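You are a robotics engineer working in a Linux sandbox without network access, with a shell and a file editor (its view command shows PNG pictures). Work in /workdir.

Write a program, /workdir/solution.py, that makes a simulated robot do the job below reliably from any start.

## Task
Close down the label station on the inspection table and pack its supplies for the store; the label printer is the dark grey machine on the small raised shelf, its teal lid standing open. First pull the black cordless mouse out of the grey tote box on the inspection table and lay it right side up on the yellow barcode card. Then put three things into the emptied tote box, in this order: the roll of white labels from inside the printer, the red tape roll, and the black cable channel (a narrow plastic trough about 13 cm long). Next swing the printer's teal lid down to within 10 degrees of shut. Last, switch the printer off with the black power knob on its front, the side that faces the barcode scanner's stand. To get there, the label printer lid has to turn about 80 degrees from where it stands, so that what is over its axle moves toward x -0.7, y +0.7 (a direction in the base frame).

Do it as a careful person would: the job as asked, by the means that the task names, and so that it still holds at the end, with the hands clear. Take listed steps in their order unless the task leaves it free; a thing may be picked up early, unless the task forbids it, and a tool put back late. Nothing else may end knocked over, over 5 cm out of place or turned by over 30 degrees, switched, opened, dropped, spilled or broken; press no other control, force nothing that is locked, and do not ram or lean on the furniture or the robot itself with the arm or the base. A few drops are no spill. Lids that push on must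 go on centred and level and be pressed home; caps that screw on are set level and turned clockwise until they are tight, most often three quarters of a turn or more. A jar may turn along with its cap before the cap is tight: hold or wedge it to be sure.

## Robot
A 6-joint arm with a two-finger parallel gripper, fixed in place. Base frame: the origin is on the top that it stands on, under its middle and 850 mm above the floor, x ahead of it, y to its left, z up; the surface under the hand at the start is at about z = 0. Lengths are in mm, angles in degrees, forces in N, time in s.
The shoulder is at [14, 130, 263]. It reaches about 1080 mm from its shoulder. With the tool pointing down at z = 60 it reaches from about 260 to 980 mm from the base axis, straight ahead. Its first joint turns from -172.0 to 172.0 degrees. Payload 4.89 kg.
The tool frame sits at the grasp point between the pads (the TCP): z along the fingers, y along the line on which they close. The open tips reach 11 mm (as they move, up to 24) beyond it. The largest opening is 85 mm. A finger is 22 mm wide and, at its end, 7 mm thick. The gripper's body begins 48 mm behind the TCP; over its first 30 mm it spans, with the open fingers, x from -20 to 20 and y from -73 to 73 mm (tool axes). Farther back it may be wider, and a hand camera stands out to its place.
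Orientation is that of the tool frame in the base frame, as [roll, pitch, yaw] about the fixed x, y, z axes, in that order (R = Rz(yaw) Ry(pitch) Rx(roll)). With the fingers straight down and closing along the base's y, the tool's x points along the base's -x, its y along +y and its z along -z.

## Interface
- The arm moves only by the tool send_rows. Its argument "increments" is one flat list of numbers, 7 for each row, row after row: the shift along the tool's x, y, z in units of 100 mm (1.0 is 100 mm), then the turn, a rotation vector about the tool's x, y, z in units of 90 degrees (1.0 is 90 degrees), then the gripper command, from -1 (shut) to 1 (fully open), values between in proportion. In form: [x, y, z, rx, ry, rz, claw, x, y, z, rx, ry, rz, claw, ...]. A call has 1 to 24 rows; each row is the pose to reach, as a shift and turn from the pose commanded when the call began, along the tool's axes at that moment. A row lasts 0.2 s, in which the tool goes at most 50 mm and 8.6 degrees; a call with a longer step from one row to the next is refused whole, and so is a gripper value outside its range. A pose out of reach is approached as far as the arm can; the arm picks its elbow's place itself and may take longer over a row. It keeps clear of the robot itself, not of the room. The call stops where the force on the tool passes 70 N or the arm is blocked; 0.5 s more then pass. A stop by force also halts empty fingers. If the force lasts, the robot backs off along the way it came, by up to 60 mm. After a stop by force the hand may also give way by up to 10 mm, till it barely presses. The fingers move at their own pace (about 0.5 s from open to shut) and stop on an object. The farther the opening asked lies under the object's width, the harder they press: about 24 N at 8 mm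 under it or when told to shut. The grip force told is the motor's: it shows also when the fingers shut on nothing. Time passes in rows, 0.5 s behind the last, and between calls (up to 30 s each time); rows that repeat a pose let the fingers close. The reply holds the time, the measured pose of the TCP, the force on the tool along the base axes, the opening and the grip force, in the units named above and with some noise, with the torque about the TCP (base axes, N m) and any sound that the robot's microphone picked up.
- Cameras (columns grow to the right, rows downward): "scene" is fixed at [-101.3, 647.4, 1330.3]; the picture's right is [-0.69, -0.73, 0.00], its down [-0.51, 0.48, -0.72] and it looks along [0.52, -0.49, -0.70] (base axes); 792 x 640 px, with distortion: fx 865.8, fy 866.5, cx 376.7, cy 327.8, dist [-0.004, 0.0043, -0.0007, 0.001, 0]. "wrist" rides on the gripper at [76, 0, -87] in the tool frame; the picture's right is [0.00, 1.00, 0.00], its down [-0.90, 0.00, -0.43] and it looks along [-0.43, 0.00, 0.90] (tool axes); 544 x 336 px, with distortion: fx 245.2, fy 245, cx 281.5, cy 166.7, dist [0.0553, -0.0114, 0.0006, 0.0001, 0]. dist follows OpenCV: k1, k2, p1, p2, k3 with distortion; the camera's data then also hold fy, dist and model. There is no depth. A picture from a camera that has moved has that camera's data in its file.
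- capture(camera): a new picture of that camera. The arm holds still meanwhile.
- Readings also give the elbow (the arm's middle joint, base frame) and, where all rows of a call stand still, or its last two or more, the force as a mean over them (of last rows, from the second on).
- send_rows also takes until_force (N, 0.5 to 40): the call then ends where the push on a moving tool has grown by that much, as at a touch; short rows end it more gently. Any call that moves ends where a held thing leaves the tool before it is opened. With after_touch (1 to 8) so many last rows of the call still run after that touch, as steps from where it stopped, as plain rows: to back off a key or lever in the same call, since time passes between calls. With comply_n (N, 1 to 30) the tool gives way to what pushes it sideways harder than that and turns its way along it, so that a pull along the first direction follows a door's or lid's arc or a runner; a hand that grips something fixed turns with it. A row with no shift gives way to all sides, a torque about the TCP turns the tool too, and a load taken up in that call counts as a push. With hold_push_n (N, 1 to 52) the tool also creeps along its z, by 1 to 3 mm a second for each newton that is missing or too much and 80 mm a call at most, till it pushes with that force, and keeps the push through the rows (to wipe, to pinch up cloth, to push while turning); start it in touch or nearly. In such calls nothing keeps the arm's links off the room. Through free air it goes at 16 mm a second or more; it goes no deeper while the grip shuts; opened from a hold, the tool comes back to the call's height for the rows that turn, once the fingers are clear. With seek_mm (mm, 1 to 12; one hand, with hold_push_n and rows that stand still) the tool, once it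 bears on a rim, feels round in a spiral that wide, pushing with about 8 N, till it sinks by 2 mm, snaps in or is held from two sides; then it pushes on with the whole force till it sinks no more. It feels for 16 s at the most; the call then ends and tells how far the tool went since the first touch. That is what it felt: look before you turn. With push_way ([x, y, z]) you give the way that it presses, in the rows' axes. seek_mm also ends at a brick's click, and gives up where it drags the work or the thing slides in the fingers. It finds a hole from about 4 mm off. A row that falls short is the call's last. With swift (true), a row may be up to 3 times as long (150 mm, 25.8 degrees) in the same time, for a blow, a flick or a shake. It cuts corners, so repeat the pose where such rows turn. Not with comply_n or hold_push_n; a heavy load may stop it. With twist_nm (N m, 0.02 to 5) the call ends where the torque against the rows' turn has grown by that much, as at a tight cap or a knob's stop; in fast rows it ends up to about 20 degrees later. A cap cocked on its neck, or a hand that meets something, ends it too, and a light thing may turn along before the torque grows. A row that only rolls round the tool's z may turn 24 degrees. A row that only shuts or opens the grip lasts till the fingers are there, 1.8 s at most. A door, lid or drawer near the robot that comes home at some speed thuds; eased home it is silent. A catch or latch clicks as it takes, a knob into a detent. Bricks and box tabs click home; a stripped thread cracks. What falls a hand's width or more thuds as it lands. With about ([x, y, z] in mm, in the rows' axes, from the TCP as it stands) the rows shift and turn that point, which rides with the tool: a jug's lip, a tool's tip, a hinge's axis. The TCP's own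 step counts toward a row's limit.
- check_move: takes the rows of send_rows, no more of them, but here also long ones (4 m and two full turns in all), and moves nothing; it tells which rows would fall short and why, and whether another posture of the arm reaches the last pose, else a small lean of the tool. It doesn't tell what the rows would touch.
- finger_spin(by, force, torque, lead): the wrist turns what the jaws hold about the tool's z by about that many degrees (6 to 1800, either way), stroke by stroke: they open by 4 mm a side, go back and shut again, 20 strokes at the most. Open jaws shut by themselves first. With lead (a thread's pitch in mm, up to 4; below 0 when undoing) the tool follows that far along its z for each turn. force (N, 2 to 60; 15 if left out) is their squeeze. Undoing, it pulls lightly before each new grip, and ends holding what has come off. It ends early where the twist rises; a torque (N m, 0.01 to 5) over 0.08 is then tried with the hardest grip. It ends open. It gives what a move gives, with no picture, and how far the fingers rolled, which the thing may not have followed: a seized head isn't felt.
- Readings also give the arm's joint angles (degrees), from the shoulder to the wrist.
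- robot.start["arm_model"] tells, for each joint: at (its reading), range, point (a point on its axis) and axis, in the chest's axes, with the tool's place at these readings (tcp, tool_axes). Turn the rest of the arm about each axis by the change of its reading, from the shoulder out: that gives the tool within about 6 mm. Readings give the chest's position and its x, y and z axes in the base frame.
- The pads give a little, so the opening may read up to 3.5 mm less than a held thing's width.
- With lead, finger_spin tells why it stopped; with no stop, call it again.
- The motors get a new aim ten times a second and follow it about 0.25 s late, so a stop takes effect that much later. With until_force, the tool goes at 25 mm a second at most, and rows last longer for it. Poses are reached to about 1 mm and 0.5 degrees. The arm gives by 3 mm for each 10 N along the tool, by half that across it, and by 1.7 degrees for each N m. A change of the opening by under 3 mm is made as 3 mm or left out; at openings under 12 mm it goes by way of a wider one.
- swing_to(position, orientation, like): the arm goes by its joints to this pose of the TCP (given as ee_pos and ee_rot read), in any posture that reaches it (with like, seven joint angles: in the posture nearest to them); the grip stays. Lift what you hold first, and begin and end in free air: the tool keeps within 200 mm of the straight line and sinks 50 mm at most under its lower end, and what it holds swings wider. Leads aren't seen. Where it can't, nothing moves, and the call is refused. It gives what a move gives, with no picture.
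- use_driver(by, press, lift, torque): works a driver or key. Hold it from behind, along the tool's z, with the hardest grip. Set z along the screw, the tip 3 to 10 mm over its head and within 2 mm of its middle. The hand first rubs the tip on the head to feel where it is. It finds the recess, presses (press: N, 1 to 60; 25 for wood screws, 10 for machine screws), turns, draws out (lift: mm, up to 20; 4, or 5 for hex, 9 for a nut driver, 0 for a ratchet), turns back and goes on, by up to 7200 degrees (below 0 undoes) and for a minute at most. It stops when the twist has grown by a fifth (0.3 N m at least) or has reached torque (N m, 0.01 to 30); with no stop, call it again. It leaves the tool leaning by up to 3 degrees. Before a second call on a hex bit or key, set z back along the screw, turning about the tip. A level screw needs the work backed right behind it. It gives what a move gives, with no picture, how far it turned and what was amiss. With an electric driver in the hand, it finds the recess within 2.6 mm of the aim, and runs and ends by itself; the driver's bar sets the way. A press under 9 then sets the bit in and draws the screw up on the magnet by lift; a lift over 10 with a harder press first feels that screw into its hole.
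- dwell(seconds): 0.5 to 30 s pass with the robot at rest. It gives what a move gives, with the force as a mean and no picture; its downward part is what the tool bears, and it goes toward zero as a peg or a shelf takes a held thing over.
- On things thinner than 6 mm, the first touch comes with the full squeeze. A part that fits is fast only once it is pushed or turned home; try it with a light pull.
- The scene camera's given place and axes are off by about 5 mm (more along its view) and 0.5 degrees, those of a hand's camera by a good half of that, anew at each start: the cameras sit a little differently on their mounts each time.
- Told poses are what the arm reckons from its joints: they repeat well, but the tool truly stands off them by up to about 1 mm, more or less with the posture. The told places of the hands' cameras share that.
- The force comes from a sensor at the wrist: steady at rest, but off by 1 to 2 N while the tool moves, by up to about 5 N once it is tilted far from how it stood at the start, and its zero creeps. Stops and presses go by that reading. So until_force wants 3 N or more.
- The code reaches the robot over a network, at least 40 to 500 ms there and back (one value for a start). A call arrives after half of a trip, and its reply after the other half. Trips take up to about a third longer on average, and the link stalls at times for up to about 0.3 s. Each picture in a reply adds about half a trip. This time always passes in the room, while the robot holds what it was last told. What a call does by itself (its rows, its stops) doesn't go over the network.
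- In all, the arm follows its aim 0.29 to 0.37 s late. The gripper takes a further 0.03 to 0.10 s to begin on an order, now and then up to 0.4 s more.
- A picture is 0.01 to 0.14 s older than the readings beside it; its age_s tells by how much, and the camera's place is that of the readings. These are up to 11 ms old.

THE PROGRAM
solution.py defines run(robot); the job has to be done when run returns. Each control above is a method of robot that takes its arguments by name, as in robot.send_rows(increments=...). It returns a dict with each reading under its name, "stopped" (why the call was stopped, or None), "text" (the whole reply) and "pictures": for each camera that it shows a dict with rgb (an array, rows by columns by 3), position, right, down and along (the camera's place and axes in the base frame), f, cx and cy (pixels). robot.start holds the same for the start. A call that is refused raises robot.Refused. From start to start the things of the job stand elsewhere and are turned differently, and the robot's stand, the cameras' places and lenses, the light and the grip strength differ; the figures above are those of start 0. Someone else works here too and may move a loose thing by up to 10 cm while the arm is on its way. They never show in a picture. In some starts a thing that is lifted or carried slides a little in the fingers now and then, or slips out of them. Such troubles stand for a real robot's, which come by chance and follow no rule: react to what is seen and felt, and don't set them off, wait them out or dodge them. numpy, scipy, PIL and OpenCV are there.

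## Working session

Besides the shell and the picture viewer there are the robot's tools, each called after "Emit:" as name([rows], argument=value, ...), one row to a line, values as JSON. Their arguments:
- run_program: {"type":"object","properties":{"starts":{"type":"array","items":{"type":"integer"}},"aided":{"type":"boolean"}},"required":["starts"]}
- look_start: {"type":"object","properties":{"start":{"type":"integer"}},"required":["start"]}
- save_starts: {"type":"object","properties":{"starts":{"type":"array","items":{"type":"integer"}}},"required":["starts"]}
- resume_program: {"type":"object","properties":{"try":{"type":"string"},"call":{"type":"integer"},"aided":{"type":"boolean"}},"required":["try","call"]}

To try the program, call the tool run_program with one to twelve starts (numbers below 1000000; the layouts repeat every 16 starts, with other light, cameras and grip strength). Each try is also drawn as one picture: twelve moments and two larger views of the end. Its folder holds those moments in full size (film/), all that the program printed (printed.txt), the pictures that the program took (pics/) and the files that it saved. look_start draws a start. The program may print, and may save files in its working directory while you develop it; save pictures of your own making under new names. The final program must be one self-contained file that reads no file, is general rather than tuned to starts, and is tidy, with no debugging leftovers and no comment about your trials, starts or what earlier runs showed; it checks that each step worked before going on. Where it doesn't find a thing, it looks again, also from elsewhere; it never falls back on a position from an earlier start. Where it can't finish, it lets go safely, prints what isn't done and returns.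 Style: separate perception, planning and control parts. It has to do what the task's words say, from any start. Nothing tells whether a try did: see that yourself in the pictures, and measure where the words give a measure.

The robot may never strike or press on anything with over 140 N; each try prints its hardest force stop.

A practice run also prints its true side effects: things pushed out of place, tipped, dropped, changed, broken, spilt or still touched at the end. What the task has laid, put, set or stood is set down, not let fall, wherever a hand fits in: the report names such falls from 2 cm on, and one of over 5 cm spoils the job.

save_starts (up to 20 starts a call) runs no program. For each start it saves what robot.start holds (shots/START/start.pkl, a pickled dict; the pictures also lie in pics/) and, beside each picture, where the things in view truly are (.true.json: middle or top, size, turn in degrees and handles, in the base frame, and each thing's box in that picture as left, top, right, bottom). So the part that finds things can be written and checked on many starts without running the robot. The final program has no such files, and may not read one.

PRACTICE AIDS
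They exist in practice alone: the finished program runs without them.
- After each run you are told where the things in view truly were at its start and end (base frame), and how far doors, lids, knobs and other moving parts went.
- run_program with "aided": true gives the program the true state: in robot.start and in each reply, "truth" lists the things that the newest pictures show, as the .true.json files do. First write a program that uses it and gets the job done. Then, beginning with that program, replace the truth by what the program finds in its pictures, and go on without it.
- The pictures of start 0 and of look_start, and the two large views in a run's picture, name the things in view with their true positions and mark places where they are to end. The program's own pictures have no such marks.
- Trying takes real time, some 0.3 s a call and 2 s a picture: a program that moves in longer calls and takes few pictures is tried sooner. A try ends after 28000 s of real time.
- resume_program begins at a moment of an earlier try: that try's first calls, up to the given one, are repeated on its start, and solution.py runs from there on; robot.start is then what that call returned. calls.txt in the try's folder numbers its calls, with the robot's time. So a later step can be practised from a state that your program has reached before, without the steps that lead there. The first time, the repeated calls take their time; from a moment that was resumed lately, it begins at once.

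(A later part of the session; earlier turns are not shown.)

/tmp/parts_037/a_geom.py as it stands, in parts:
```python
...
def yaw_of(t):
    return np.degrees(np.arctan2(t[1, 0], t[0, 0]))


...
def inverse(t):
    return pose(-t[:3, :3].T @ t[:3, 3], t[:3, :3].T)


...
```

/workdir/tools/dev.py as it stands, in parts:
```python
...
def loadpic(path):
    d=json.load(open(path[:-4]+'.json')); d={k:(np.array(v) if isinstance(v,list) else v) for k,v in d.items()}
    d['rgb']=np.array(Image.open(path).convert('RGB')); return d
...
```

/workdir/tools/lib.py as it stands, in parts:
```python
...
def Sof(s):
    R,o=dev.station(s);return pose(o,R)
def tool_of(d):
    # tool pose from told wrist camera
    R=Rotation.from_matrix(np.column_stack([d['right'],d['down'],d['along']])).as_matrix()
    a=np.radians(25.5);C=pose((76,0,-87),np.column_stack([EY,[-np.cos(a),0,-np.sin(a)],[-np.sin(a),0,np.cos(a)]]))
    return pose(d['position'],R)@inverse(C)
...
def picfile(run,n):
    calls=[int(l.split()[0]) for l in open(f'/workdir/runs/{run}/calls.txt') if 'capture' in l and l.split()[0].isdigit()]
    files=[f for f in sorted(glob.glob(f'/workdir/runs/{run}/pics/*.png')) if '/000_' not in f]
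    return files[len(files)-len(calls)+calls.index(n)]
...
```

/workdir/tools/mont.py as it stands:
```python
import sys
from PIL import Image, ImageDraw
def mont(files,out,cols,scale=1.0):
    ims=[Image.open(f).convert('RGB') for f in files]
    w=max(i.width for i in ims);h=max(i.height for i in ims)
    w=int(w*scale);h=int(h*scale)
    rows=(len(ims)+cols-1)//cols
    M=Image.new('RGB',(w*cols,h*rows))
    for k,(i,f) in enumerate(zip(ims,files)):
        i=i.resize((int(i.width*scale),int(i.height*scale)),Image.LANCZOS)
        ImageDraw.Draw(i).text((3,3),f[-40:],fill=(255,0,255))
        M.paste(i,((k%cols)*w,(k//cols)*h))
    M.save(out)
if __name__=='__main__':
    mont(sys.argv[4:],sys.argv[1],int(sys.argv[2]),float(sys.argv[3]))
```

Emit:
run_program(starts=[164,165,166,167,168,169,170,171,172,173,174,175])

```text
start 164: the program ran to its end; ended at 449 s after 141 calls; force stops 0; side effects: none; picture: runs/037_start164/film.png
truly, at the start (base frame, mm): cordless mouse middle [445.0, -50.0, 21.0], turned 135.0 degrees; route card middle [520.0, -351.0, 0.0], turned 24.0 degrees; label roll middle [831.0, -32.0, 324.0], turned -135.0 degrees; order 4107 tote box top [445.0, -50.0, 4.0], turned 135.0 degrees; tape roll middle [395.0, -274.0, 10.0], turned -102.0 degrees; cable channel middle [760.0, -325.0, 12.0], turned -36.0 degrees; label printer lid middle [856.0, -57.0, 493.0], turned to 85.0 degrees (shut 0.0, open 85.0); label printer power switch middle [667.0, 33.0, 240.0], turned to 90.0 degrees (shut 0.0, open 90.0)
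truly, at the end (base frame, mm): cordless mouse middle [520.0, -350.0, 18.0], turned 114.0 degrees; route card middle [520.0, -351.0, 0.0], turned 24.0 degrees; label roll middle [506.0, -110.0, 44.0], turned -135.0 degrees; order 4107 tote box top [445.0, -50.0, 4.0], turned 135.0 degrees; tape roll middle [378.0, 3.0, 14.0], turned -71.0 degrees; cable channel middle [448.0, -40.0, 16.0], turned -105.0 degrees; label printer lid middle [814.0, -15.0, 362.0], turned to -0.0 degrees (shut 0.0, open 85.0); label printer power switch middle [667.0, 33.0, 240.0], turned to 0.0 degrees (shut 0.0, open 90.0); label printer print button middle [656.0, 16.0, 315.0], slid to -0.0 (shut 0.0, open 5.0); tote box middle [445.0, -50.0, 50.0], turned 135.0 degrees; grey holder clamp middle [338.0, -194.0, 41.0], turned to 0.0 degrees (shut 0.0, open 90.0); harness connector middle [214.0, -86.0, 11.0], turned 62.0 degrees
truly, parts that move: label printer lid turns from 0 (shut) to 85 (open) degrees: 85 at the start, -0 to 85 on the way, -0 at the end; label printer power switch turns from 0 (shut) to 90 (open) degrees: 90 at the start, -0 to 90 on the way, 0 at the end; label printer print button slides from 0 (shut) to 5 (open) mm: -0 at the start, -0 to -0 on the way, -0 at the end; grey holder clamp turns from 0 (shut) to 90 (open) degrees: 0 at the start, 0 to 0 on the way, 0 at the end; blue holder clamp turns from 0 (shut) to 90 (open) degrees: 0 at the start, 0 to 0 on the way, 0 at the end; scanner trigger slides from 0 (shut) to 5 (open) mm: -0 at the start, -0 to -0 on the way, -0 at the end
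The label station is closed down.

start 165: the program ran to its end; ended at 394 s after 142 calls; force stops 0; side effects: none; picture: runs/037_start165/film.png
truly, at the start (base frame, mm): cordless mouse middle [445.0, 21.0, 21.0], turned 135.0 degrees; route card middle [264.0, -301.0, 0.0], turned -35.0 degrees; label roll middle [831.0, 39.0, 324.0], turned -135.0 degrees; order 4107 tote box top [445.0, 21.0, 4.0], turned 135.0 degrees; tape roll middle [816.0, -191.0, 10.0], turned 170.0 degrees; cable channel middle [899.0, -379.0, 12.0], turned -61.0 degrees; label printer lid middle [856.0, 13.0, 493.0], turned to 85.0 degrees (shut 0.0, open 85.0); label printer power switch middle [667.0, 104.0, 240.0], turned to 90.0 degrees (shut 0.0, open 90.0)
truly, at the end (base frame, mm): cordless mouse middle [264.0, -303.0, 18.0], turned 55.0 degrees; route card middle [264.0, -301.0, 0.0], turned -35.0 degrees; label roll middle [504.0, -39.0, 43.0], turned -135.0 degrees; order 4107 tote box top [445.0, 21.0, 4.0], turned 135.0 degrees; tape roll middle [393.0, 88.0, 14.0], turned -160.0 degrees; cable channel middle [453.0, 27.0, 16.0], turned -105.0 degrees; label printer lid middle [814.0, 56.0, 362.0], turned to -0.0 degrees (shut 0.0, open 85.0); label printer power switch middle [667.0, 104.0, 240.0], turned to -0.0 degrees (shut 0.0, open 90.0); barcode scanner middle [546.0, 394.0, 194.0], turned -170.0 degrees; tote box middle [445.0, 21.0, 50.0], turned 135.0 degrees; grey holder clamp middle [338.0, -123.0, 41.0], turned to 0.0 degrees (shut 0.0, open 90.0); scanner cord middle [430.0, 427.0, 10.0]; harness connector middle [214.0, -16.0, 11.0], turned 62.0 degrees
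truly, parts that move: label printer lid turns from 0 (shut) to 85 (open) degrees: 85 at the start, -0 to 85 on the way, -0 at the end; label printer power switch turns from 0 (shut) to 90 (open) degrees: 90 at the start, -0 to 90 on the way, -0 at the end; label printer print button slides from 0 (shut) to 5 (open) mm: -0 at the start, -0 to -0 on the way, -0 at the end; grey holder clamp turns from 0 (shut) to 90 (open) degrees: 0 at the start, 0 to 0 on the way, 0 at the end; blue holder clamp turns from 0 (shut) to 90 (open) degrees: 0 at the start, 0 to 0 on the way, 0 at the end; scanner trigger slides from 0 (shut) to 5 (open) mm: -0 at the start, -0 to -0 on the way, -0 at the end
The label station is closed down.

start 166: the program ran to its end; ended at 395 s after 147 calls; force stops 0; side effects: none; picture: runs/037_start166/film.png
truly, at the start (base frame, mm): cordless mouse middle [445.0, -50.0, 21.0], turned 135.0 degrees; route card middle [358.0, -287.0, 0.0], turned -136.0 degrees; label roll middle [831.0, -32.0, 324.0], turned -135.0 degrees; order 4107 tote box top [445.0, -50.0, 4.0], turned 135.0 degrees; tape roll middle [676.0, -171.0, 10.0], turned -159.0 degrees; cable channel middle [902.0, -353.0, 12.0], turned 152.0 degrees; label printer lid middle [856.0, -57.0, 493.0], turned to 85.0 degrees (shut 0.0, open 85.0); label printer power switch middle [667.0, 33.0, 240.0], turned to 90.0 degrees (shut 0.0, open 90.0)
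truly, at the end (base frame, mm): cordless mouse middle [360.0, -291.0, 18.0], turned 134.0 degrees; label roll middle [487.0, -92.0, 43.0], turned -136.0 degrees; order 4107 tote box top [445.0, -50.0, 4.0], turned 135.0 degrees; tape roll middle [388.0, 23.0, 14.0], turned -98.0 degrees; cable channel middle [433.0, -36.0, 16.0], turned -164.0 degrees; label printer lid middle [814.0, -15.0, 362.0], turned to -0.0 degrees (shut 0.0, open 85.0); label printer power switch middle [667.0, 33.0, 240.0], turned to -0.0 degrees (shut 0.0, open 90.0); label printer print button middle [656.0, 16.0, 315.0], slid to -0.0 (shut 0.0, open 5.0); tote box middle [445.0, -50.0, 50.0], turned 135.0 degrees; barcode scanner middle [546.0, 323.0, 194.0], turned -170.0 degrees; harness connector middle [214.0, -86.0, 11.0], turned 62.0 degrees
truly, parts that move: label printer lid turns from 0 (shut) to 85 (open) degrees: 85 at the start, -0 to 85 on the way, -0 at the end; label printer power switch turns from 0 (shut) to 90 (open) degrees: 90 at the start, -0 to 90 on the way, -0 at the end; label printer print button slides from 0 (shut) to 5 (open) mm: -0 at the start, -0 to -0 on the way, -0 at the end; grey holder clamp turns from 0 (shut) to 90 (open) degrees: 0 at the start, 0 to 0 on the way, 0 at the end; blue holder clamp turns from 0 (shut) to 90 (open) degrees: 0 at the start, 0 to 0 on the way, 0 at the end; scanner trigger slides from 0 (shut) to 5 (open) mm: -0 at the start, -0 to -0 on the way, -0 at the end
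The label station is closed down.

start 167: the program ran to its end; ended at 434 s after 161 calls; force stops 0; side effects: none; picture: runs/037_start167/film.png
truly, at the start (base frame, mm): cordless mouse middle [300.0, 380.0, 21.0], turned 180.0 degrees; route card middle [513.0, 123.0, 0.0], turned 30.0 degrees; label roll middle [560.0, 665.0, 324.0], turned -90.0 degrees; order 4107 tote box top [300.0, 380.0, 4.0], turned 180.0 degrees; tape roll middle [654.0, 314.0, 10.0], turned -76.0 degrees; cable channel middle [837.0, 467.0, 12.0], turned -87.0 degrees; label printer lid middle [597.0, 665.0, 493.0], turned to 85.0 degrees (shut 0.0, open 85.0); label printer power switch middle [398.0, 595.0, 240.0], turned to 90.0 degrees (shut 0.0, open 90.0)
truly, at the end (base frame, mm): cordless mouse middle [512.0, 122.0, 18.0], turned 120.0 degrees; route card middle [513.0, 123.0, 0.0], turned 30.0 degrees; label roll middle [386.0, 380.0, 44.0], turned -90.0 degrees; order 4107 tote box top [300.0, 380.0, 4.0], turned 180.0 degrees; tape roll middle [217.0, 390.0, 14.0], turned -15.0 degrees; cable channel middle [294.0, 370.0, 16.0], turned 60.0 degrees; label printer lid middle [537.0, 665.0, 362.0], turned to -0.0 degrees (shut 0.0, open 85.0); label printer power switch middle [398.0, 595.0, 240.0], turned to -0.0 degrees (shut 0.0, open 90.0); label printer print button middle [403.0, 575.0, 315.0], slid to -0.0 (shut 0.0, open 5.0); tote box middle [300.0, 380.0, 50.0], turned 180.0 degrees; grey holder clamp middle [326.0, 202.0, 41.0], turned to 0.0 degrees (shut 0.0, open 90.0); harness connector middle [162.0, 190.0, 11.0], turned 107.0 degrees
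truly, parts that move: label printer lid turns from 0 (shut) to 85 (open) degrees: 85 at the start, -0 to 85 on the way, -0 at the end; label printer power switch turns from 0 (shut) to 90 (open) degrees: 90 at the start, -0 to 90 on the way, -0 at the end; label printer print button slides from 0 (shut) to 5 (open) mm: -0 at the start, -0 to -0 on the way, -0 at the end; grey holder clamp turns from 0 (shut) to 90 (open) degrees: 0 at the start, 0 to 0 on the way, 0 at the end; blue holder clamp turns from 0 (shut) to 90 (open) degrees: 0 at the start, 0 to 0 on the way, 0 at the end; scanner trigger slides from 0 (shut) to 5 (open) mm: -0 at the start, -0 to -0 on the way, -0 at the end
The label station is closed down.

start 168: the program ran to its end; ended at 432 s after 140 calls; force stops 0; side effects: none; picture: runs/037_start168/film.png
truly, at the start (base frame, mm): cordless mouse middle [445.0, 21.0, 21.0], turned 135.0 degrees; route card middle [347.0, -211.0, 0.0], turned -17.0 degrees; label roll middle [831.0, 39.0, 324.0], turned -135.0 degrees; order 4107 tote box top [445.0, 21.0, 4.0], turned 135.0 degrees; tape roll middle [728.0, -265.0, 10.0], turned 101.0 degrees; cable channel middle [826.0, -170.0, 12.0], turned 179.0 degrees; label printer lid middle [856.0, 13.0, 493.0], turned to 85.0 degrees (shut 0.0, open 85.0); label printer power switch middle [667.0, 104.0, 240.0], turned to 90.0 degrees (shut 0.0, open 90.0)
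truly, at the end (base frame, mm): cordless mouse middle [351.0, -217.0, 18.0], turned -77.0 degrees; route card middle [347.0, -211.0, 0.0], turned -17.0 degrees; label roll middle [497.0, -28.0, 43.0], turned -136.0 degrees; order 4107 tote box top [445.0, 21.0, 4.0], turned 135.0 degrees; tape roll middle [392.0, 88.0, 14.0], turned 101.0 degrees; cable channel middle [440.0, 25.0, 16.0], turned 15.0 degrees; label printer lid middle [814.0, 56.0, 362.0], turned to -0.0 degrees (shut 0.0, open 85.0); label printer power switch middle [667.0, 104.0, 240.0], turned to -0.0 degrees (shut 0.0, open 90.0); label printer print button middle [656.0, 86.0, 315.0], slid to -0.0 (shut 0.0, open 5.0); tote box middle [445.0, 21.0, 50.0], turned 135.0 degrees; barcode scanner middle [546.0, 394.0, 194.0], turned -170.0 degrees; grey holder clamp middle [338.0, -123.0, 41.0], turned to 0.0 degrees (shut 0.0, open 90.0); harness connector middle [214.0, -16.0, 11.0], turned 62.0 degrees
truly, parts that move: label printer lid turns from 0 (shut) to 85 (open) degrees: 85 at the start, -0 to 85 on the way, -0 at the end; label printer power switch turns from 0 (shut) to 90 (open) degrees: 90 at the start, -0 to 90 on the way, -0 at the end; label printer print button slides from 0 (shut) to 5 (open) mm: -0 at the start, -0 to -0 on the way, -0 at the end; grey holder clamp turns from 0 (shut) to 90 (open) degrees: 0 at the start, 0 to 0 on the way, 0 at the end; scanner trigger slides from 0 (shut) to 5 (open) mm: -0 at the start, -0 to -0 on the way, -0 at the end
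The label station is closed down.

start 169: the program ran to its end; ended at 399 s after 133 calls; force stops 0; side effects: none; picture: runs/037_start169/film.png
truly, at the start (base frame, mm): cordless mouse middle [330.0, -300.0, 21.0], turned 90.0 degrees; route card middle [101.0, -447.0, 0.0], turned 34.0 degrees; label roll middle [615.0, -560.0, 324.0], turned -180.0 degrees; order 4107 tote box top [330.0, -300.0, 4.0], turned 90.0 degrees; tape roll middle [222.0, -578.0, 10.0], turned 26.0 degrees; cable channel middle [286.0, -659.0, 12.0], turned -176.0 degrees; label printer lid middle [615.0, -596.0, 493.0], turned to 85.0 degrees (shut 0.0, open 85.0); label printer power switch middle [545.0, -398.0, 240.0], turned to 90.0 degrees (shut 0.0, open 90.0)
truly, at the end (base frame, mm): cordless mouse middle [116.0, -444.0, 18.0], turned 109.0 degrees; route card middle [101.0, -447.0, 0.0], turned 34.0 degrees; label roll middle [329.0, -379.0, 44.0], turned 180.0 degrees; order 4107 tote box top [330.0, -300.0, 4.0], turned 90.0 degrees; tape roll middle [319.0, -216.0, 14.0], turned -4.0 degrees; cable channel middle [359.0, -269.0, 16.0], turned -120.0 degrees; label printer lid middle [615.0, -536.0, 362.0], turned to -0.0 degrees (shut 0.0, open 85.0); label printer power switch middle [545.0, -398.0, 240.0], turned to 0.1 degrees (shut 0.0, open 90.0); label printer print button middle [525.0, -403.0, 315.0], slid to -0.0 (shut 0.0, open 5.0); tote box middle [330.0, -300.0, 50.0], turned 90.0 degrees; barcode scanner middle [664.0, -108.0, 194.0], turned 145.0 degrees; grey holder clamp middle [152.0, -326.0, 41.0], turned to 0.0 degrees (shut 0.0, open 90.0); harness connector middle [140.0, -162.0, 11.0], turned 17.0 degrees
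truly, parts that move: label printer lid turns from 0 (shut) to 85 (open) degrees: 85 at the start, -0 to 85 on the way, -0 at the end; label printer power switch turns from 0 (shut) to 90 (open) degrees: 90 at the start, 0.1 to 90 on the way, 0.1 at the end; label printer print button slides from 0 (shut) to 5 (open) mm: -0 at the start, -0 to -0 on the way, -0 at the end; grey holder clamp turns from 0 (shut) to 90 (open) degrees: 0 at the start, 0 to 0 on the way, 0 at the end; scanner trigger slides from 0 (shut) to 5 (open) mm: -0 at the start, -0 to -0 on the way, -0 at the end
The label station is closed down.

start 170: the program ran to its end; ended at 455 s after 138 calls; force stops 0; side effects: none; picture: runs/037_start170/film.png
truly, at the start (base frame, mm): cordless mouse middle [516.0, 21.0, 21.0], turned 135.0 degrees; route card middle [481.0, -279.0, 0.0], turned -3.0 degrees; label roll middle [902.0, 39.0, 324.0], turned -135.0 degrees; order 4107 tote box top [516.0, 21.0, 4.0], turned 135.0 degrees; tape roll middle [869.0, -243.0, 10.0], turned -38.0 degrees; cable channel middle [745.0, -258.0, 12.0], turned -139.0 degrees; label printer lid middle [927.0, 13.0, 493.0], turned to 85.0 degrees (shut 0.0, open 85.0); label printer power switch middle [738.0, 104.0, 240.0], turned to 90.0 degrees (shut 0.0, open 90.0)
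truly, at the end (base frame, mm): cordless mouse middle [481.0, -279.0, 18.0], turned 88.0 degrees; route card middle [481.0, -279.0, 0.0], turned -3.0 degrees; label roll middle [576.0, -39.0, 43.0], turned -135.0 degrees; order 4107 tote box top [516.0, 21.0, 4.0], turned 135.0 degrees; tape roll middle [467.0, 84.0, 14.0], turned -15.0 degrees; cable channel middle [478.0, 17.0, 16.0], turned -15.0 degrees; label printer lid middle [885.0, 56.0, 362.0], turned to -0.0 degrees (shut 0.0, open 85.0); label printer power switch middle [738.0, 104.0, 240.0], turned to 0.0 degrees (shut 0.0, open 90.0); label printer print button middle [727.0, 86.0, 315.0], slid to -0.0 (shut 0.0, open 5.0); tote box middle [516.0, 21.0, 50.0], turned 135.0 degrees; barcode scanner middle [617.0, 394.0, 194.0], turned -170.0 degrees; grey holder clamp middle [409.0, -123.0, 41.0], turned to 0.0 degrees (shut 0.0, open 90.0); harness connector middle [284.0, -16.0, 11.0], turned 62.0 degrees
truly, parts that move: label printer lid turns from 0 (shut) to 85 (open) degrees: 85 at the start, -0 to 85 on the way, -0 at the end; label printer power switch turns from 0 (shut) to 90 (open) degrees: 90 at the start, -0 to 90 on the way, 0 at the end; label printer print button slides from 0 (shut) to 5 (open) mm: -0 at the start, -0 to -0 on the way, -0 at the end; grey holder clamp turns from 0 (shut) to 90 (open) degrees: 0 at the start, 0 to 0 on the way, 0 at the end; blue holder clamp turns from 0 (shut) to 90 (open) degrees: 0 at the start, 0 to 0 on the way, 0 at the end; scanner trigger slides from 0 (shut) to 5 (open) mm: -0 at the start, -0 to -0 on the way, -0 at the end
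The label station is closed down.

start 171: the program ran to its end; ended at 501 s after 194 calls; force stops 0; side effects: board clamp a was changed; picture: runs/037_start171/film.png
truly, at the start (base frame, mm): cordless mouse middle [300.0, 380.0, 21.0], turned -180.0 degrees; route card middle [342.0, 111.0, 0.0], turned -9.0 degrees; label roll middle [560.0, 665.0, 324.0], turned -90.0 degrees; order 4107 tote box top [300.0, 380.0, 4.0], turned -180.0 degrees; tape roll middle [402.0, 193.0, 10.0], turned 4.0 degrees; cable channel middle [757.0, 398.0, 12.0], turned -106.0 degrees; label printer lid middle [596.0, 665.0, 493.0], turned to 85.0 degrees (shut 0.0, open 85.0); label printer power switch middle [398.0, 595.0, 240.0], turned to 90.0 degrees (shut 0.0, open 90.0)
truly, at the end (base frame, mm): cordless mouse middle [346.0, 97.0, 18.0], turned -99.0 degrees; route card middle [342.0, 111.0, 0.0], turned -9.0 degrees; label roll middle [402.0, 379.0, 44.0], turned -90.0 degrees; order 4107 tote box top [318.0, 381.0, 4.0], turned 180.0 degrees; tape roll middle [233.0, 392.0, 14.0], turned 14.0 degrees; cable channel middle [317.0, 391.0, 16.0], turned -120.0 degrees; label printer lid middle [536.0, 665.0, 362.0], turned to -0.0 degrees (shut 0.0, open 85.0); label printer power switch middle [398.0, 595.0, 240.0], turned to -0.0 degrees (shut 0.0, open 90.0); label printer print button middle [403.0, 575.0, 315.0], slid to -0.0 (shut 0.0, open 5.0); tote box middle [318.0, 381.0, 50.0], turned 180.0 degrees; grey holder clamp middle [326.0, 200.0, 41.0], turned to 18.7 degrees (shut 0.0, open 90.0); barcode scanner middle [108.0, 714.0, 194.0], turned -125.0 degrees; harness connector middle [162.0, 190.0, 11.0], turned 107.0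 degrees
truly, parts that move: label printer lid turns from 0 (shut) to 85 (open) degrees: 85 at the start, -0 to 85 on the way, -0 at the end; label printer power switch turns from 0 (shut) to 90 (open) degrees: 90 at the start, -0 to 90 on the way, -0 at the end; label printer print button slides from 0 (shut) to 5 (open) mm: -0 at the start, -0 to -0 on the way, -0 at the end; grey holder clamp turns from 0 (shut) to 90 (open) degrees: 0 at the start, 0 to 18.7 on the way, 18.7 at the end; blue holder clamp turns from 0 (shut) to 90 (open) degrees: 0 at the start, 0 to 0 on the way, 0 at the end; scanner trigger slides from 0 (shut) to 5 (open) mm: -0 at the start, -0 to -0 on the way, -0 at the end
The label station is closed down.

start 172: the program ran to its end; ended at 31 s after 10 calls; force stops 0; side effects: none; picture: runs/037_start172/film.png
truly, at the start (base frame, mm): cordless mouse middle [445.0, -50.0, 21.0], turned 135.0 degrees; route card middle [347.0, -401.0, 0.0], turned 138.0 degrees; label roll middle [831.0, -32.0, 324.0], turned -135.0 degrees; order 4107 tote box top [445.0, -50.0, 4.0], turned 135.0 degrees; tape roll middle [648.0, -236.0, 10.0], turned -50.0 degrees; cable channel middle [825.0, -295.0, 12.0], turned -150.0 degrees; label printer lid middle [856.0, -57.0, 493.0], turned to 85.0 degrees (shut 0.0, open 85.0); label printer power switch middle [667.0, 33.0, 240.0], turned to 90.0 degrees (shut 0.0, open 90.0)
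truly, at the end (base frame, mm): cordless mouse middle [445.0, -50.0, 21.0], turned 135.0 degrees; route card middle [347.0, -401.0, 0.0], turned 138.0 degrees; order 4107 tote box top [445.0, -50.0, 4.0], turned 135.0 degrees; tape roll middle [648.0, -236.0, 10.0], turned -50.0 degrees; cable channel middle [825.0, -295.0, 12.0], turned -150.0 degrees; label printer lid middle [856.0, -57.0, 493.0], turned to 85.0 degrees (shut 0.0, open 85.0); label printer power switch middle [667.0, 33.0, 240.0], turned to 90.0 degrees (shut 0.0, open 90.0)
truly, parts that move: label printer lid turns from 0 (shut) to 85 (open) degrees: 85 at the start, 85 to 85 on the way, 85 at the end; label printer power switch turns from 0 (shut) to 90 (open) degrees: 90 at the start, 90 to 90 on the way, 90 at the end
Stopped, as the printer was not found. Not done: find the things; lay the mouse on the card; put the label roll into the tote; put the red tape into the tote; put the cable channel into the tote; shut the printer's lid; switch the printer off.

start 173: the program ran to its end; ended at 435 s after 154 calls; force stops 0; side effects: none; picture: runs/037_start173/film.png
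truly, at the start (base frame, mm): cordless mouse middle [445.0, -49.0, 21.0], turned 135.0 degrees; route card middle [565.0, -407.0, 0.0], turned 106.0 degrees; label roll middle [831.0, -32.0, 324.0], turned -135.0 degrees; order 4107 tote box top [445.0, -49.0, 4.0], turned 135.0 degrees; tape roll middle [680.0, -162.0, 10.0], turned -58.0 degrees; cable channel middle [856.0, -250.0, 12.0], turned -169.0 degrees; label printer lid middle [856.0, -57.0, 493.0], turned to 85.0 degrees (shut 0.0, open 85.0); label printer power switch middle [667.0, 33.0, 240.0], turned to 90.0 degrees (shut 0.0, open 90.0)
truly, at the end (base frame, mm): cordless mouse middle [565.0, -407.0, 18.0], turned -164.0 degrees; route card middle [565.0, -407.0, 0.0], turned 105.0 degrees; label roll middle [504.0, -108.0, 44.0], turned -135.0 degrees; order 4107 tote box top [445.0, -50.0, 4.0], turned 135.0 degrees; tape roll middle [411.0, 27.0, 14.0], turned -28.0 degrees; cable channel middle [431.0, -49.0, 16.0], turned 15.0 degrees; label printer lid middle [814.0, -15.0, 362.0], turned to -0.0 degrees (shut 0.0, open 85.0); label printer power switch middle [667.0, 33.0, 240.0], turned to 0.0 degrees (shut 0.0, open 90.0); label printer print button middle [656.0, 16.0, 315.0], slid to -0.0 (shut 0.0, open 5.0); barcode scanner middle [546.0, 323.0, 194.0], turned -170.0 degrees; tote box middle [445.0, -50.0, 50.0], turned 135.0 degrees; grey holder clamp middle [338.0, -194.0, 41.0], turned to 0.0 degrees (shut 0.0, open 90.0); scanner cord middle [430.0, 356.0, 10.0]; harness connector middle [214.0, -86.0, 11.0], turned 62.0 degrees
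truly, parts that move: label printer lid turns from 0 (shut) to 85 (open) degrees: 85 at the start, -0 to 85 on the way, -0 at the end; label printer power switch turns from 0 (shut) to 90 (open) degrees: 90 at the start, -0 to 90 on the way, 0 at the end; label printer print button slides from 0 (shut) to 5 (open) mm: -0 at the start, -0 to -0 on the way, -0 at the end; grey holder clamp turns from 0 (shut) to 90 (open) degrees: 0 at the start, 0 to 0 on the way, 0 at the end; blue holder clamp turns from 0 (shut) to 90 (open) degrees: 0 at the start, 0 to 0 on the way, 0 at the end; scanner trigger slides from 0 (shut) to 5 (open) mm: -0 at the start, -0 to -0 on the way, -0 at the end
The label station is closed down.

start 174: the program ran to its end; ended at 474 s after 172 calls; force stops 0; side effects: none; picture: runs/037_start174/film.png
truly, at the start (base frame, mm): cordless mouse middle [445.0, 21.0, 21.0], turned 135.0 degrees; route card middle [614.0, -307.0, 0.0], turned -130.0 degrees; label roll middle [831.0, 39.0, 324.0], turned -135.0 degrees; order 4107 tote box top [445.0, 21.0, 4.0], turned 135.0 degrees; tape roll middle [724.0, -133.0, 10.0], turned 49.0 degrees; cable channel middle [848.0, -257.0, 12.0], turned 164.0 degrees; label printer lid middle [856.0, 13.0, 493.0], turned to 85.0 degrees (shut 0.0, open 85.0); label printer power switch middle [667.0, 104.0, 240.0], turned to 90.0 degrees (shut 0.0, open 90.0); label printer print button middle [656.0, 86.0, 315.0], slid to -0.0 (shut 0.0, open 5.0); barcode scanner middle [546.0, 394.0, 194.0], turned -170.0 degrees
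truly, at the end (base frame, mm): cordless mouse middle [614.0, -307.0, 18.0], turned 140.0 degrees; route card middle [614.0, -307.0, 0.0], turned -130.0 degrees; label roll middle [505.0, -38.0, 43.0], turned -135.0 degrees; order 4107 tote box top [445.0, 21.0, 4.0], turned 135.0 degrees; tape roll middle [392.0, 90.0, 14.0], turned 109.0 degrees; cable channel middle [442.0, 19.0, 24.0], turned -164.0 degrees; label printer lid middle [814.0, 56.0, 362.0], turned to -0.0 degrees (shut 0.0, open 85.0); label printer power switch middle [667.0, 104.0, 240.0], turned to 0.1 degrees (shut 0.0, open 90.0); label printer print button middle [656.0, 86.0, 315.0], slid to -0.0 (shut 0.0, open 5.0); tote box middle [445.0, 21.0, 50.0], turned 135.0 degrees; grey holder clamp middle [338.0, -123.0, 41.0], turned to 0.0 degrees (shut 0.0, open 90.0); barcode scanner middle [546.0, 394.0, 194.0], turned -170.0 degrees; harness connector middle [214.0, -16.0, 11.0], turned 62.0 degrees
truly, parts that move: label printer lid turns from 0 (shut) to 85 (open) degrees: 85 at the start, -0 to 85 on the way, -0 at the end; label printer power switch turns from 0 (shut) to 90 (open) degrees: 90 at the start, 0.1 to 90 on the way, 0.1 at the end; label printer print button slides from 0 (shut) to 5 (open) mm: -0 at the start, -0 to -0 on the way, -0 at the end; grey holder clamp turns from 0 (shut) to 90 (open) degrees: 0 at the start, 0 to 0 on the way, 0 at the end; scanner trigger slides from 0 (shut) to 5 (open) mm: -0 at the start, -0 to -0 on the way, -0 at the end
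The label station is closed down.

start 175: the program ran to its end; ended at 408 s after 145 calls; force stops 0; side effects: none; picture: runs/037_start175/film.png
truly, at the start (base frame, mm): cordless mouse middle [445.0, -50.0, 21.0], turned 135.0 degrees; route card middle [402.0, -359.0, 0.0], turned 107.0 degrees; label roll middle [831.0, -32.0, 324.0], turned -135.0 degrees; order 4107 tote box top [445.0, -50.0, 4.0], turned 135.0 degrees; tape roll middle [622.0, -246.0, 10.0], turned -45.0 degrees; cable channel middle [844.0, -368.0, 12.0], turned -14.0 degrees; label printer lid middle [856.0, -57.0, 493.0], turned to 85.0 degrees (shut 0.0, open 85.0); label printer power switch middle [667.0, 33.0, 240.0], turned to 90.0 degrees (shut 0.0, open 90.0)
truly, at the end (base frame, mm): cordless mouse middle [402.0, -358.0, 18.0], turned -163.0 degrees; route card middle [402.0, -359.0, 0.0], turned 107.0 degrees; label roll middle [507.0, -110.0, 44.0], turned -134.0 degrees; order 4107 tote box top [445.0, -50.0, 4.0], turned 135.0 degrees; tape roll middle [392.0, 18.0, 14.0], turned 14.0 degrees; cable channel middle [444.0, -48.0, 16.0], turned 15.0 degrees; label printer lid middle [814.0, -15.0, 362.0], turned to -0.0 degrees (shut 0.0, open 85.0); label printer power switch middle [667.0, 33.0, 240.0], turned to 0.0 degrees (shut 0.0, open 90.0); label printer print button middle [656.0, 16.0, 315.0], slid to -0.0 (shut 0.0, open 5.0); tote box middle [445.0, -50.0, 50.0], turned 135.0 degrees; grey holder clamp middle [338.0, -194.0, 41.0], turned to 0.0 degrees (shut 0.0, open 90.0); barcode scanner middle [546.0, 323.0, 194.0], turned -170.0 degrees; harness connector middle [214.0, -86.0, 11.0], turned 62.0 degrees
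truly, parts that move: label printer lid turns from 0 (shut) to 85 (open) degrees: 85 at the start, -0 to 85 on the way, -0 at the end; label printer power switch turns from 0 (shut) to 90 (open) degrees: 90 at the start, 0 to 90 on the way, 0 at the end; label printer print button slides from 0 (shut) to 5 (open) mm: -0 at the start, -0 to -0 on the way, -0 at the end; grey holder clamp turns from 0 (shut) to 90 (open) degrees: 0 at the start, 0 to 0 on the way, 0 at the end; blue holder clamp turns from 0 (shut) to 90 (open) degrees: 0 at the start, 0 to 0 on the way, 0 at the end; scanner trigger slides from 0 (shut) to 5 (open) mm: -0 at the start, -0 to -0 on the way, -0 at the end
The label station is closed down.
```

```bash
cd /workdir; ls runs/037_start172/pics | grep png; cat runs/037_start172/calls.txt; python - <<'E'
import sys,glob;sys.path.insert(0,'tools')
from mont import mont
f=sorted(glob.glob('runs/037_start172/pics/*.png'))
mont([x for x in f if 'scene' in x],'view/a.png',2,0.9)
mont([x for x in f if 'wrist' in x],'view/b.png',3,0.9)
E
```

```text
000_scene.png
000_wrist.png
001_wrist.png
004_scene.png
005_wrist.png
008_scene.png
009_wrist.png
012_scene.png
013_wrist.png
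1 0.2 s capture
2 7.4 s send_rows
3 7.5 s capture
4 7.8 s capture
5 17.4 s send_rows
6 17.6 s capture
7 17.8 s capture
8 30.8 s send_rows
9 30.9 s capture
10 31.2 s capture
```

View /workdir/view/a.png

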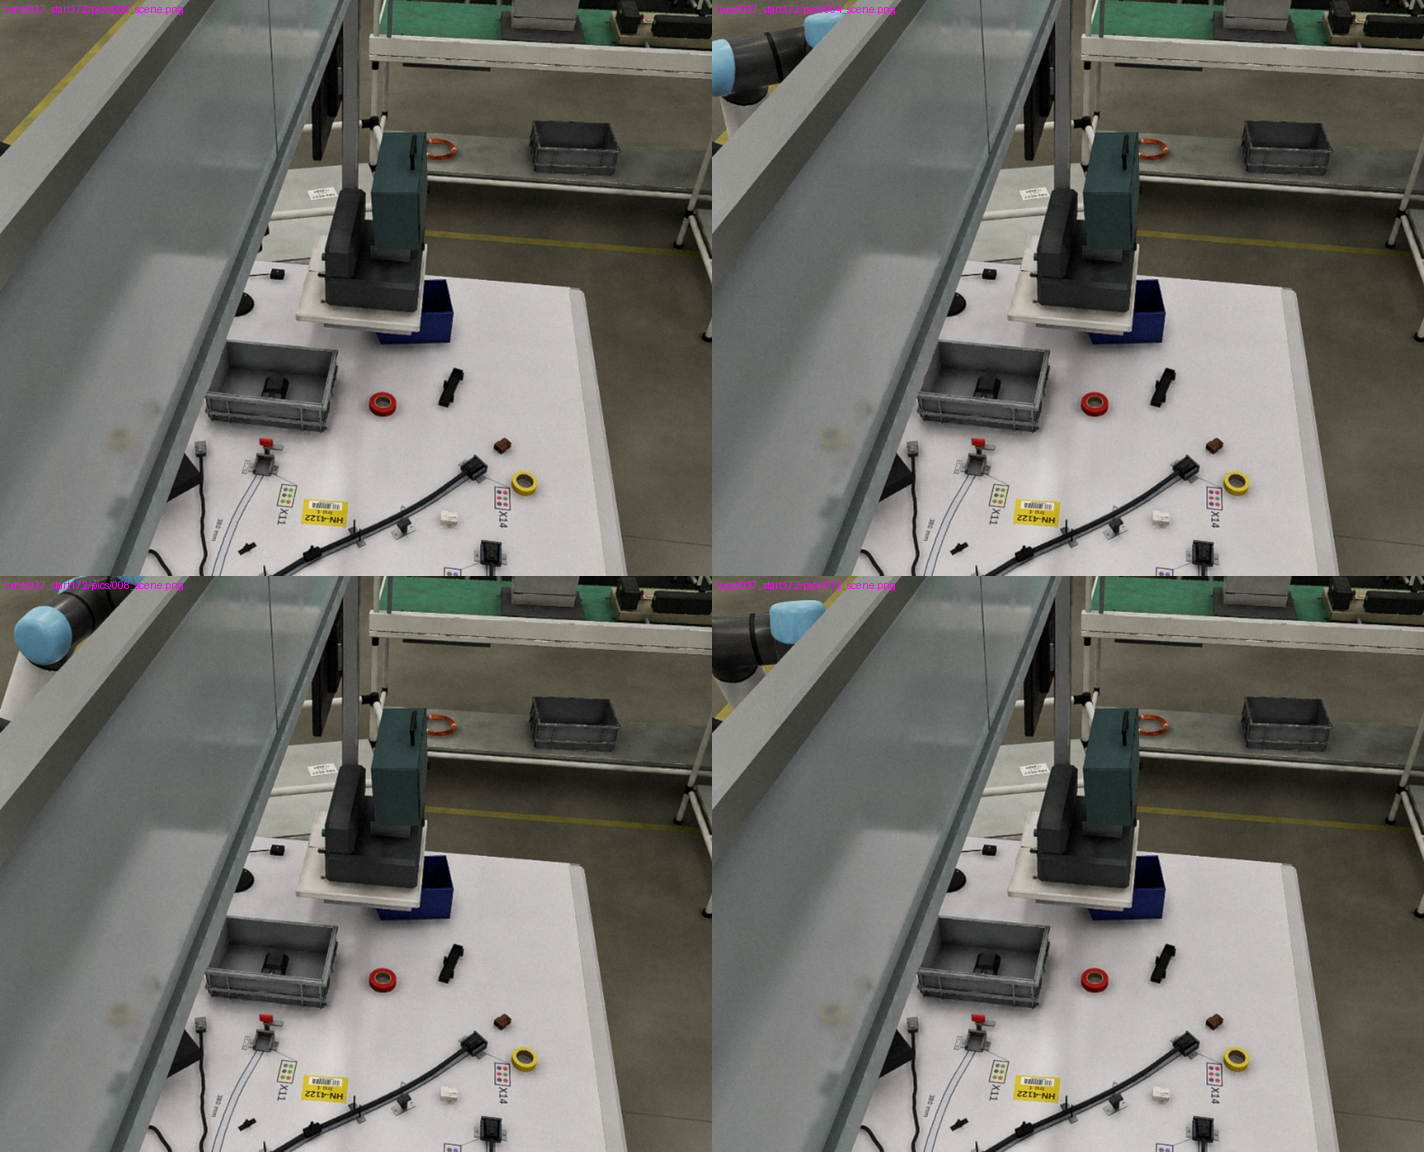

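View /workdir/view/b.png

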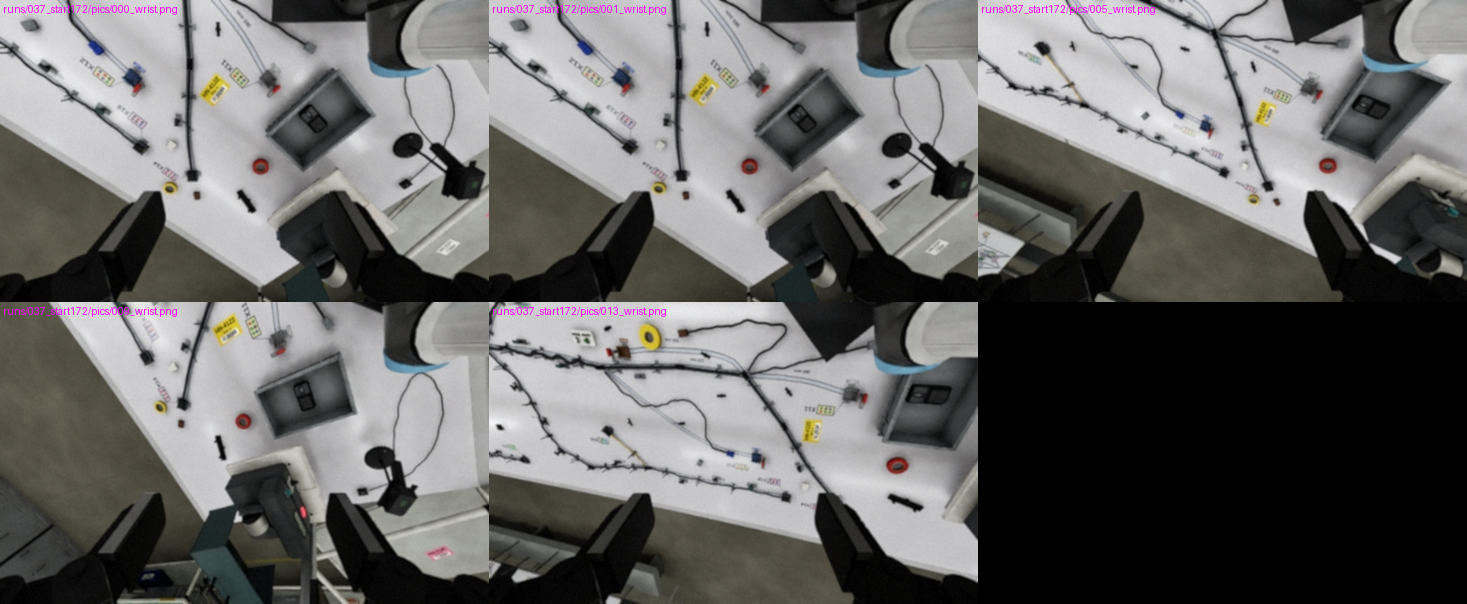

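```bash
cd /workdir && ls runs/037_start171/film | head -20; cat > /tmp/eyes.py <<'E'
import sys;sys.path.insert(0,'/workdir/tools')
from lib import *
run=sys.argv[1];s=int(run.split('start')[1]);S=Sof(s)
calls=[(int(l.split()[0]),l.split()[1]) for l in open(f'/workdir/runs/{run}/calls.txt') if 'capture' in l]
for n,t in calls:
    f=picfile(run,n)
    if 'wrist' in f:
        T=inverse(S)@tool_of(dev.loadpic(f));print(f"{n}@{t}({T[0,3]:.0f},{T[1,3]:.0f},{T[2,3]:.0f}|{yaw_of(T):.0f},t{np.degrees(np.arccos(-T[2,2])):.0f})",end=' ')
    else: print(n,'scene',end=' ')
E
python /tmp/eyes.py 037_start171
```

```text
00_0s.png
01_32s.png
02_59s.png
03_79s.png
04_106s.png
05_136s.png
06_176s.png
07_224s.png
08_280s.png
09_333s.png
10_401s.png
11_501s.png
2@6.5(-354,-126,424|-89,t50) 4@10.2(-221,-24,368|173,t39) 6@13.9(-206,-155,303|169,t80) 8@17.8(-271,-98,307|124,t85) 11@26.9(-274,-238,317|-84,t21) 13@31.7(-203,-508,226|-123,t22) 16@36.6(-261,-284,163|-90,t10) 23@56.2(-286,-257,232|-43,t21) 25@59.0(-287,-258,317|-43,t21) 33@78.7(-223,-269,231|-23,t21) 35@82.5(-245,-248,317|-83,t22) 39@97.0(-193,-299,162|83,t0) 47@118.8(-185,-615,245|165,t38) 49@122.1(-203,-572,158|171,t1) 56@137.6(-178,-576,228|177,t21) 58@140.7(-220,-314,317|137,t21) 63@162.7(-59,-1,408|0,t62) 71@191.6(-159,-285,209|0,t0) 78@207.7(-268,-258,317|-43,t21) 80@211.1(-269,-257,317|-43,t21) 83@220.8(-160,-475,156|-150,t10) 93@249.8(-364,-270,227|-3,t21) 95@252.4(-227,-397,227|-43,t21) 99@265.8(-203,-425,157|75,t10) 107@283.9(-228,-454,227|57,t22) 110@289.6(-203,-434,156|60,t10) 117@310.3(-327,-277,159|150,t10) 124@326.0(-220,-314,317|137,t21) 126@328.7(-219,-313,317|137,t22) 128@332.9(-356,-261,228|177,t22) 130@335.2(-351,-305,227|-164,t22) 132@339.9(-291,-220,228|97,t22) 135@347.4(-306,-346,227|-103,t22) 137@349.4(-224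,-351,227|-83,t22) 139@352.5(-310,-154,208|-49,t38) 141@355.2(-165,-248,231|-23,t22) 142 scene 145@366.0(136,-266,227|77,t21) 148@377.9(189,-290,161|74,t10) 155@401.0(-255,-295,164|60,t10) 162@419.8(-211,-303,317|157,t22) 164@426.1(5,-307,520|-136,t62) 174@452.1(-39,-302,489|-59,t48) 181@470.6(-12,-304,480|-101,t38) 184@477.3(-237,-102,272|138,t64) 192@496.4(-218,-37,297|-147,t52) 194@501.0(-245,-247,348|-83,t22) 
```

View /workdir/runs/037_start171/film.png

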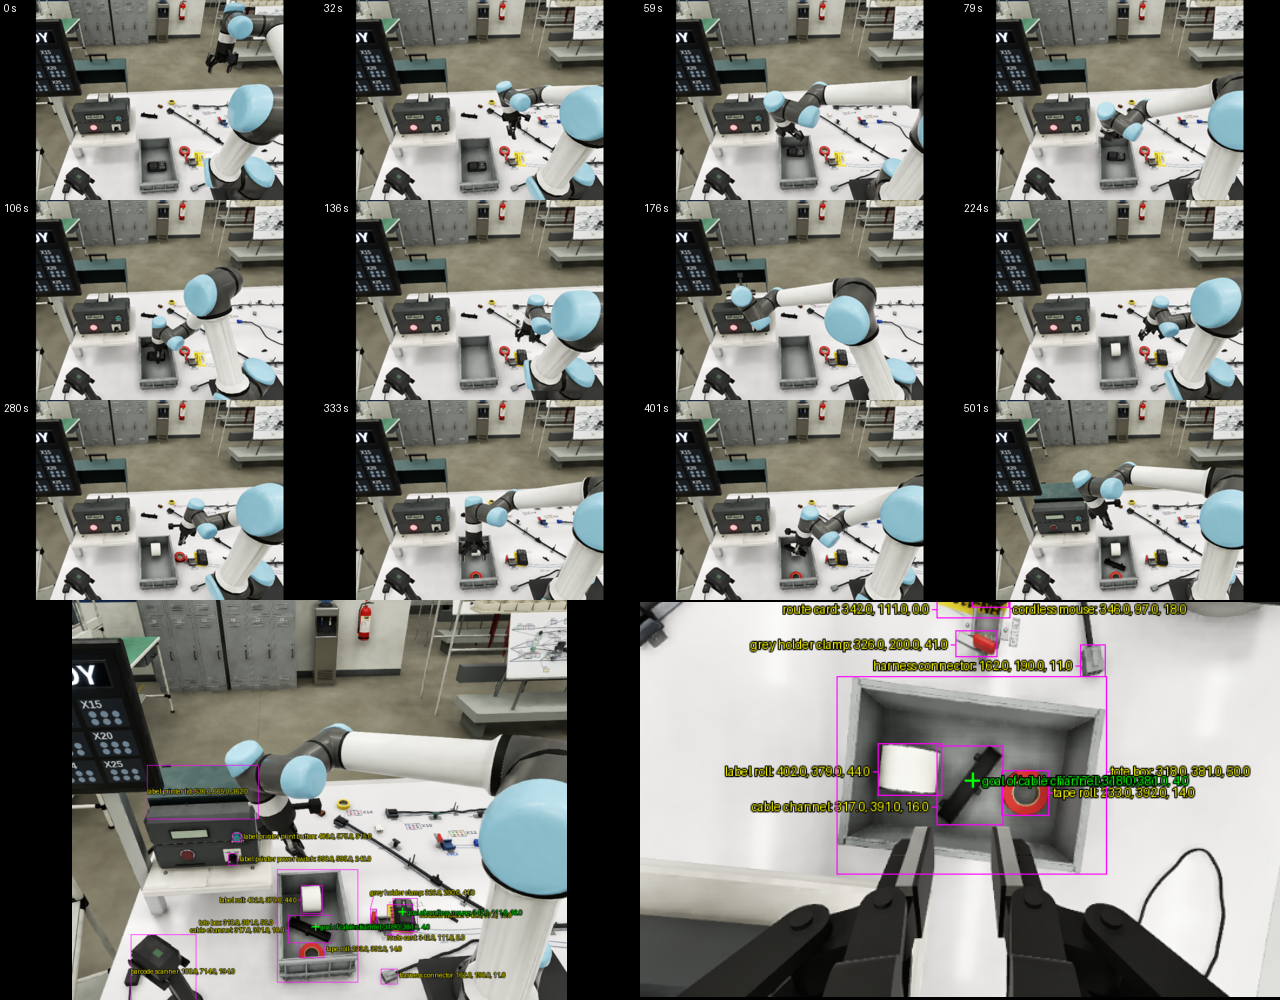

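```bash
cd /workdir && ls && ls parts tools && wc -l parts/*.py && ls runs | tail -20
```

```text
parts
pics
runs
shots
solution.py
start0
tools
view
parts:
a_geom.py
b_see.py
b_z.py
c_kin.py
d_plan.py
e_arm.py
ex1.py
ex2.py
ex3.py
exlib2.py
explore_lib.py
f_task.py

tools:
brief.sh
build.sh
dev.py
devlog.py
dry.py
ed.py
exp.sh
fake.py
kin.py
lib.py
mc.py
mont.py
multi.py
pics.py
resume.py
seg.sh
stress.py
why.py
   117 parts/a_geom.py
   280 parts/b_see.py
   251 parts/b_z.py
   266 parts/c_kin.py
   370 parts/d_plan.py
   101 parts/e_arm.py
    30 parts/ex1.py
    40 parts/ex2.py
    19 parts/ex3.py
    58 parts/exlib2.py
    43 parts/explore_lib.py
   703 parts/f_task.py
  2278 total
034_start159
034_start160
034_start161
034_start162
034_start163
035_start152
035_start162
036_start162
037_start164
037_start165
037_start166
037_start167
037_start168
037_start169
037_start170
037_start171
037_start172
037_start173
037_start174
037_start175
```

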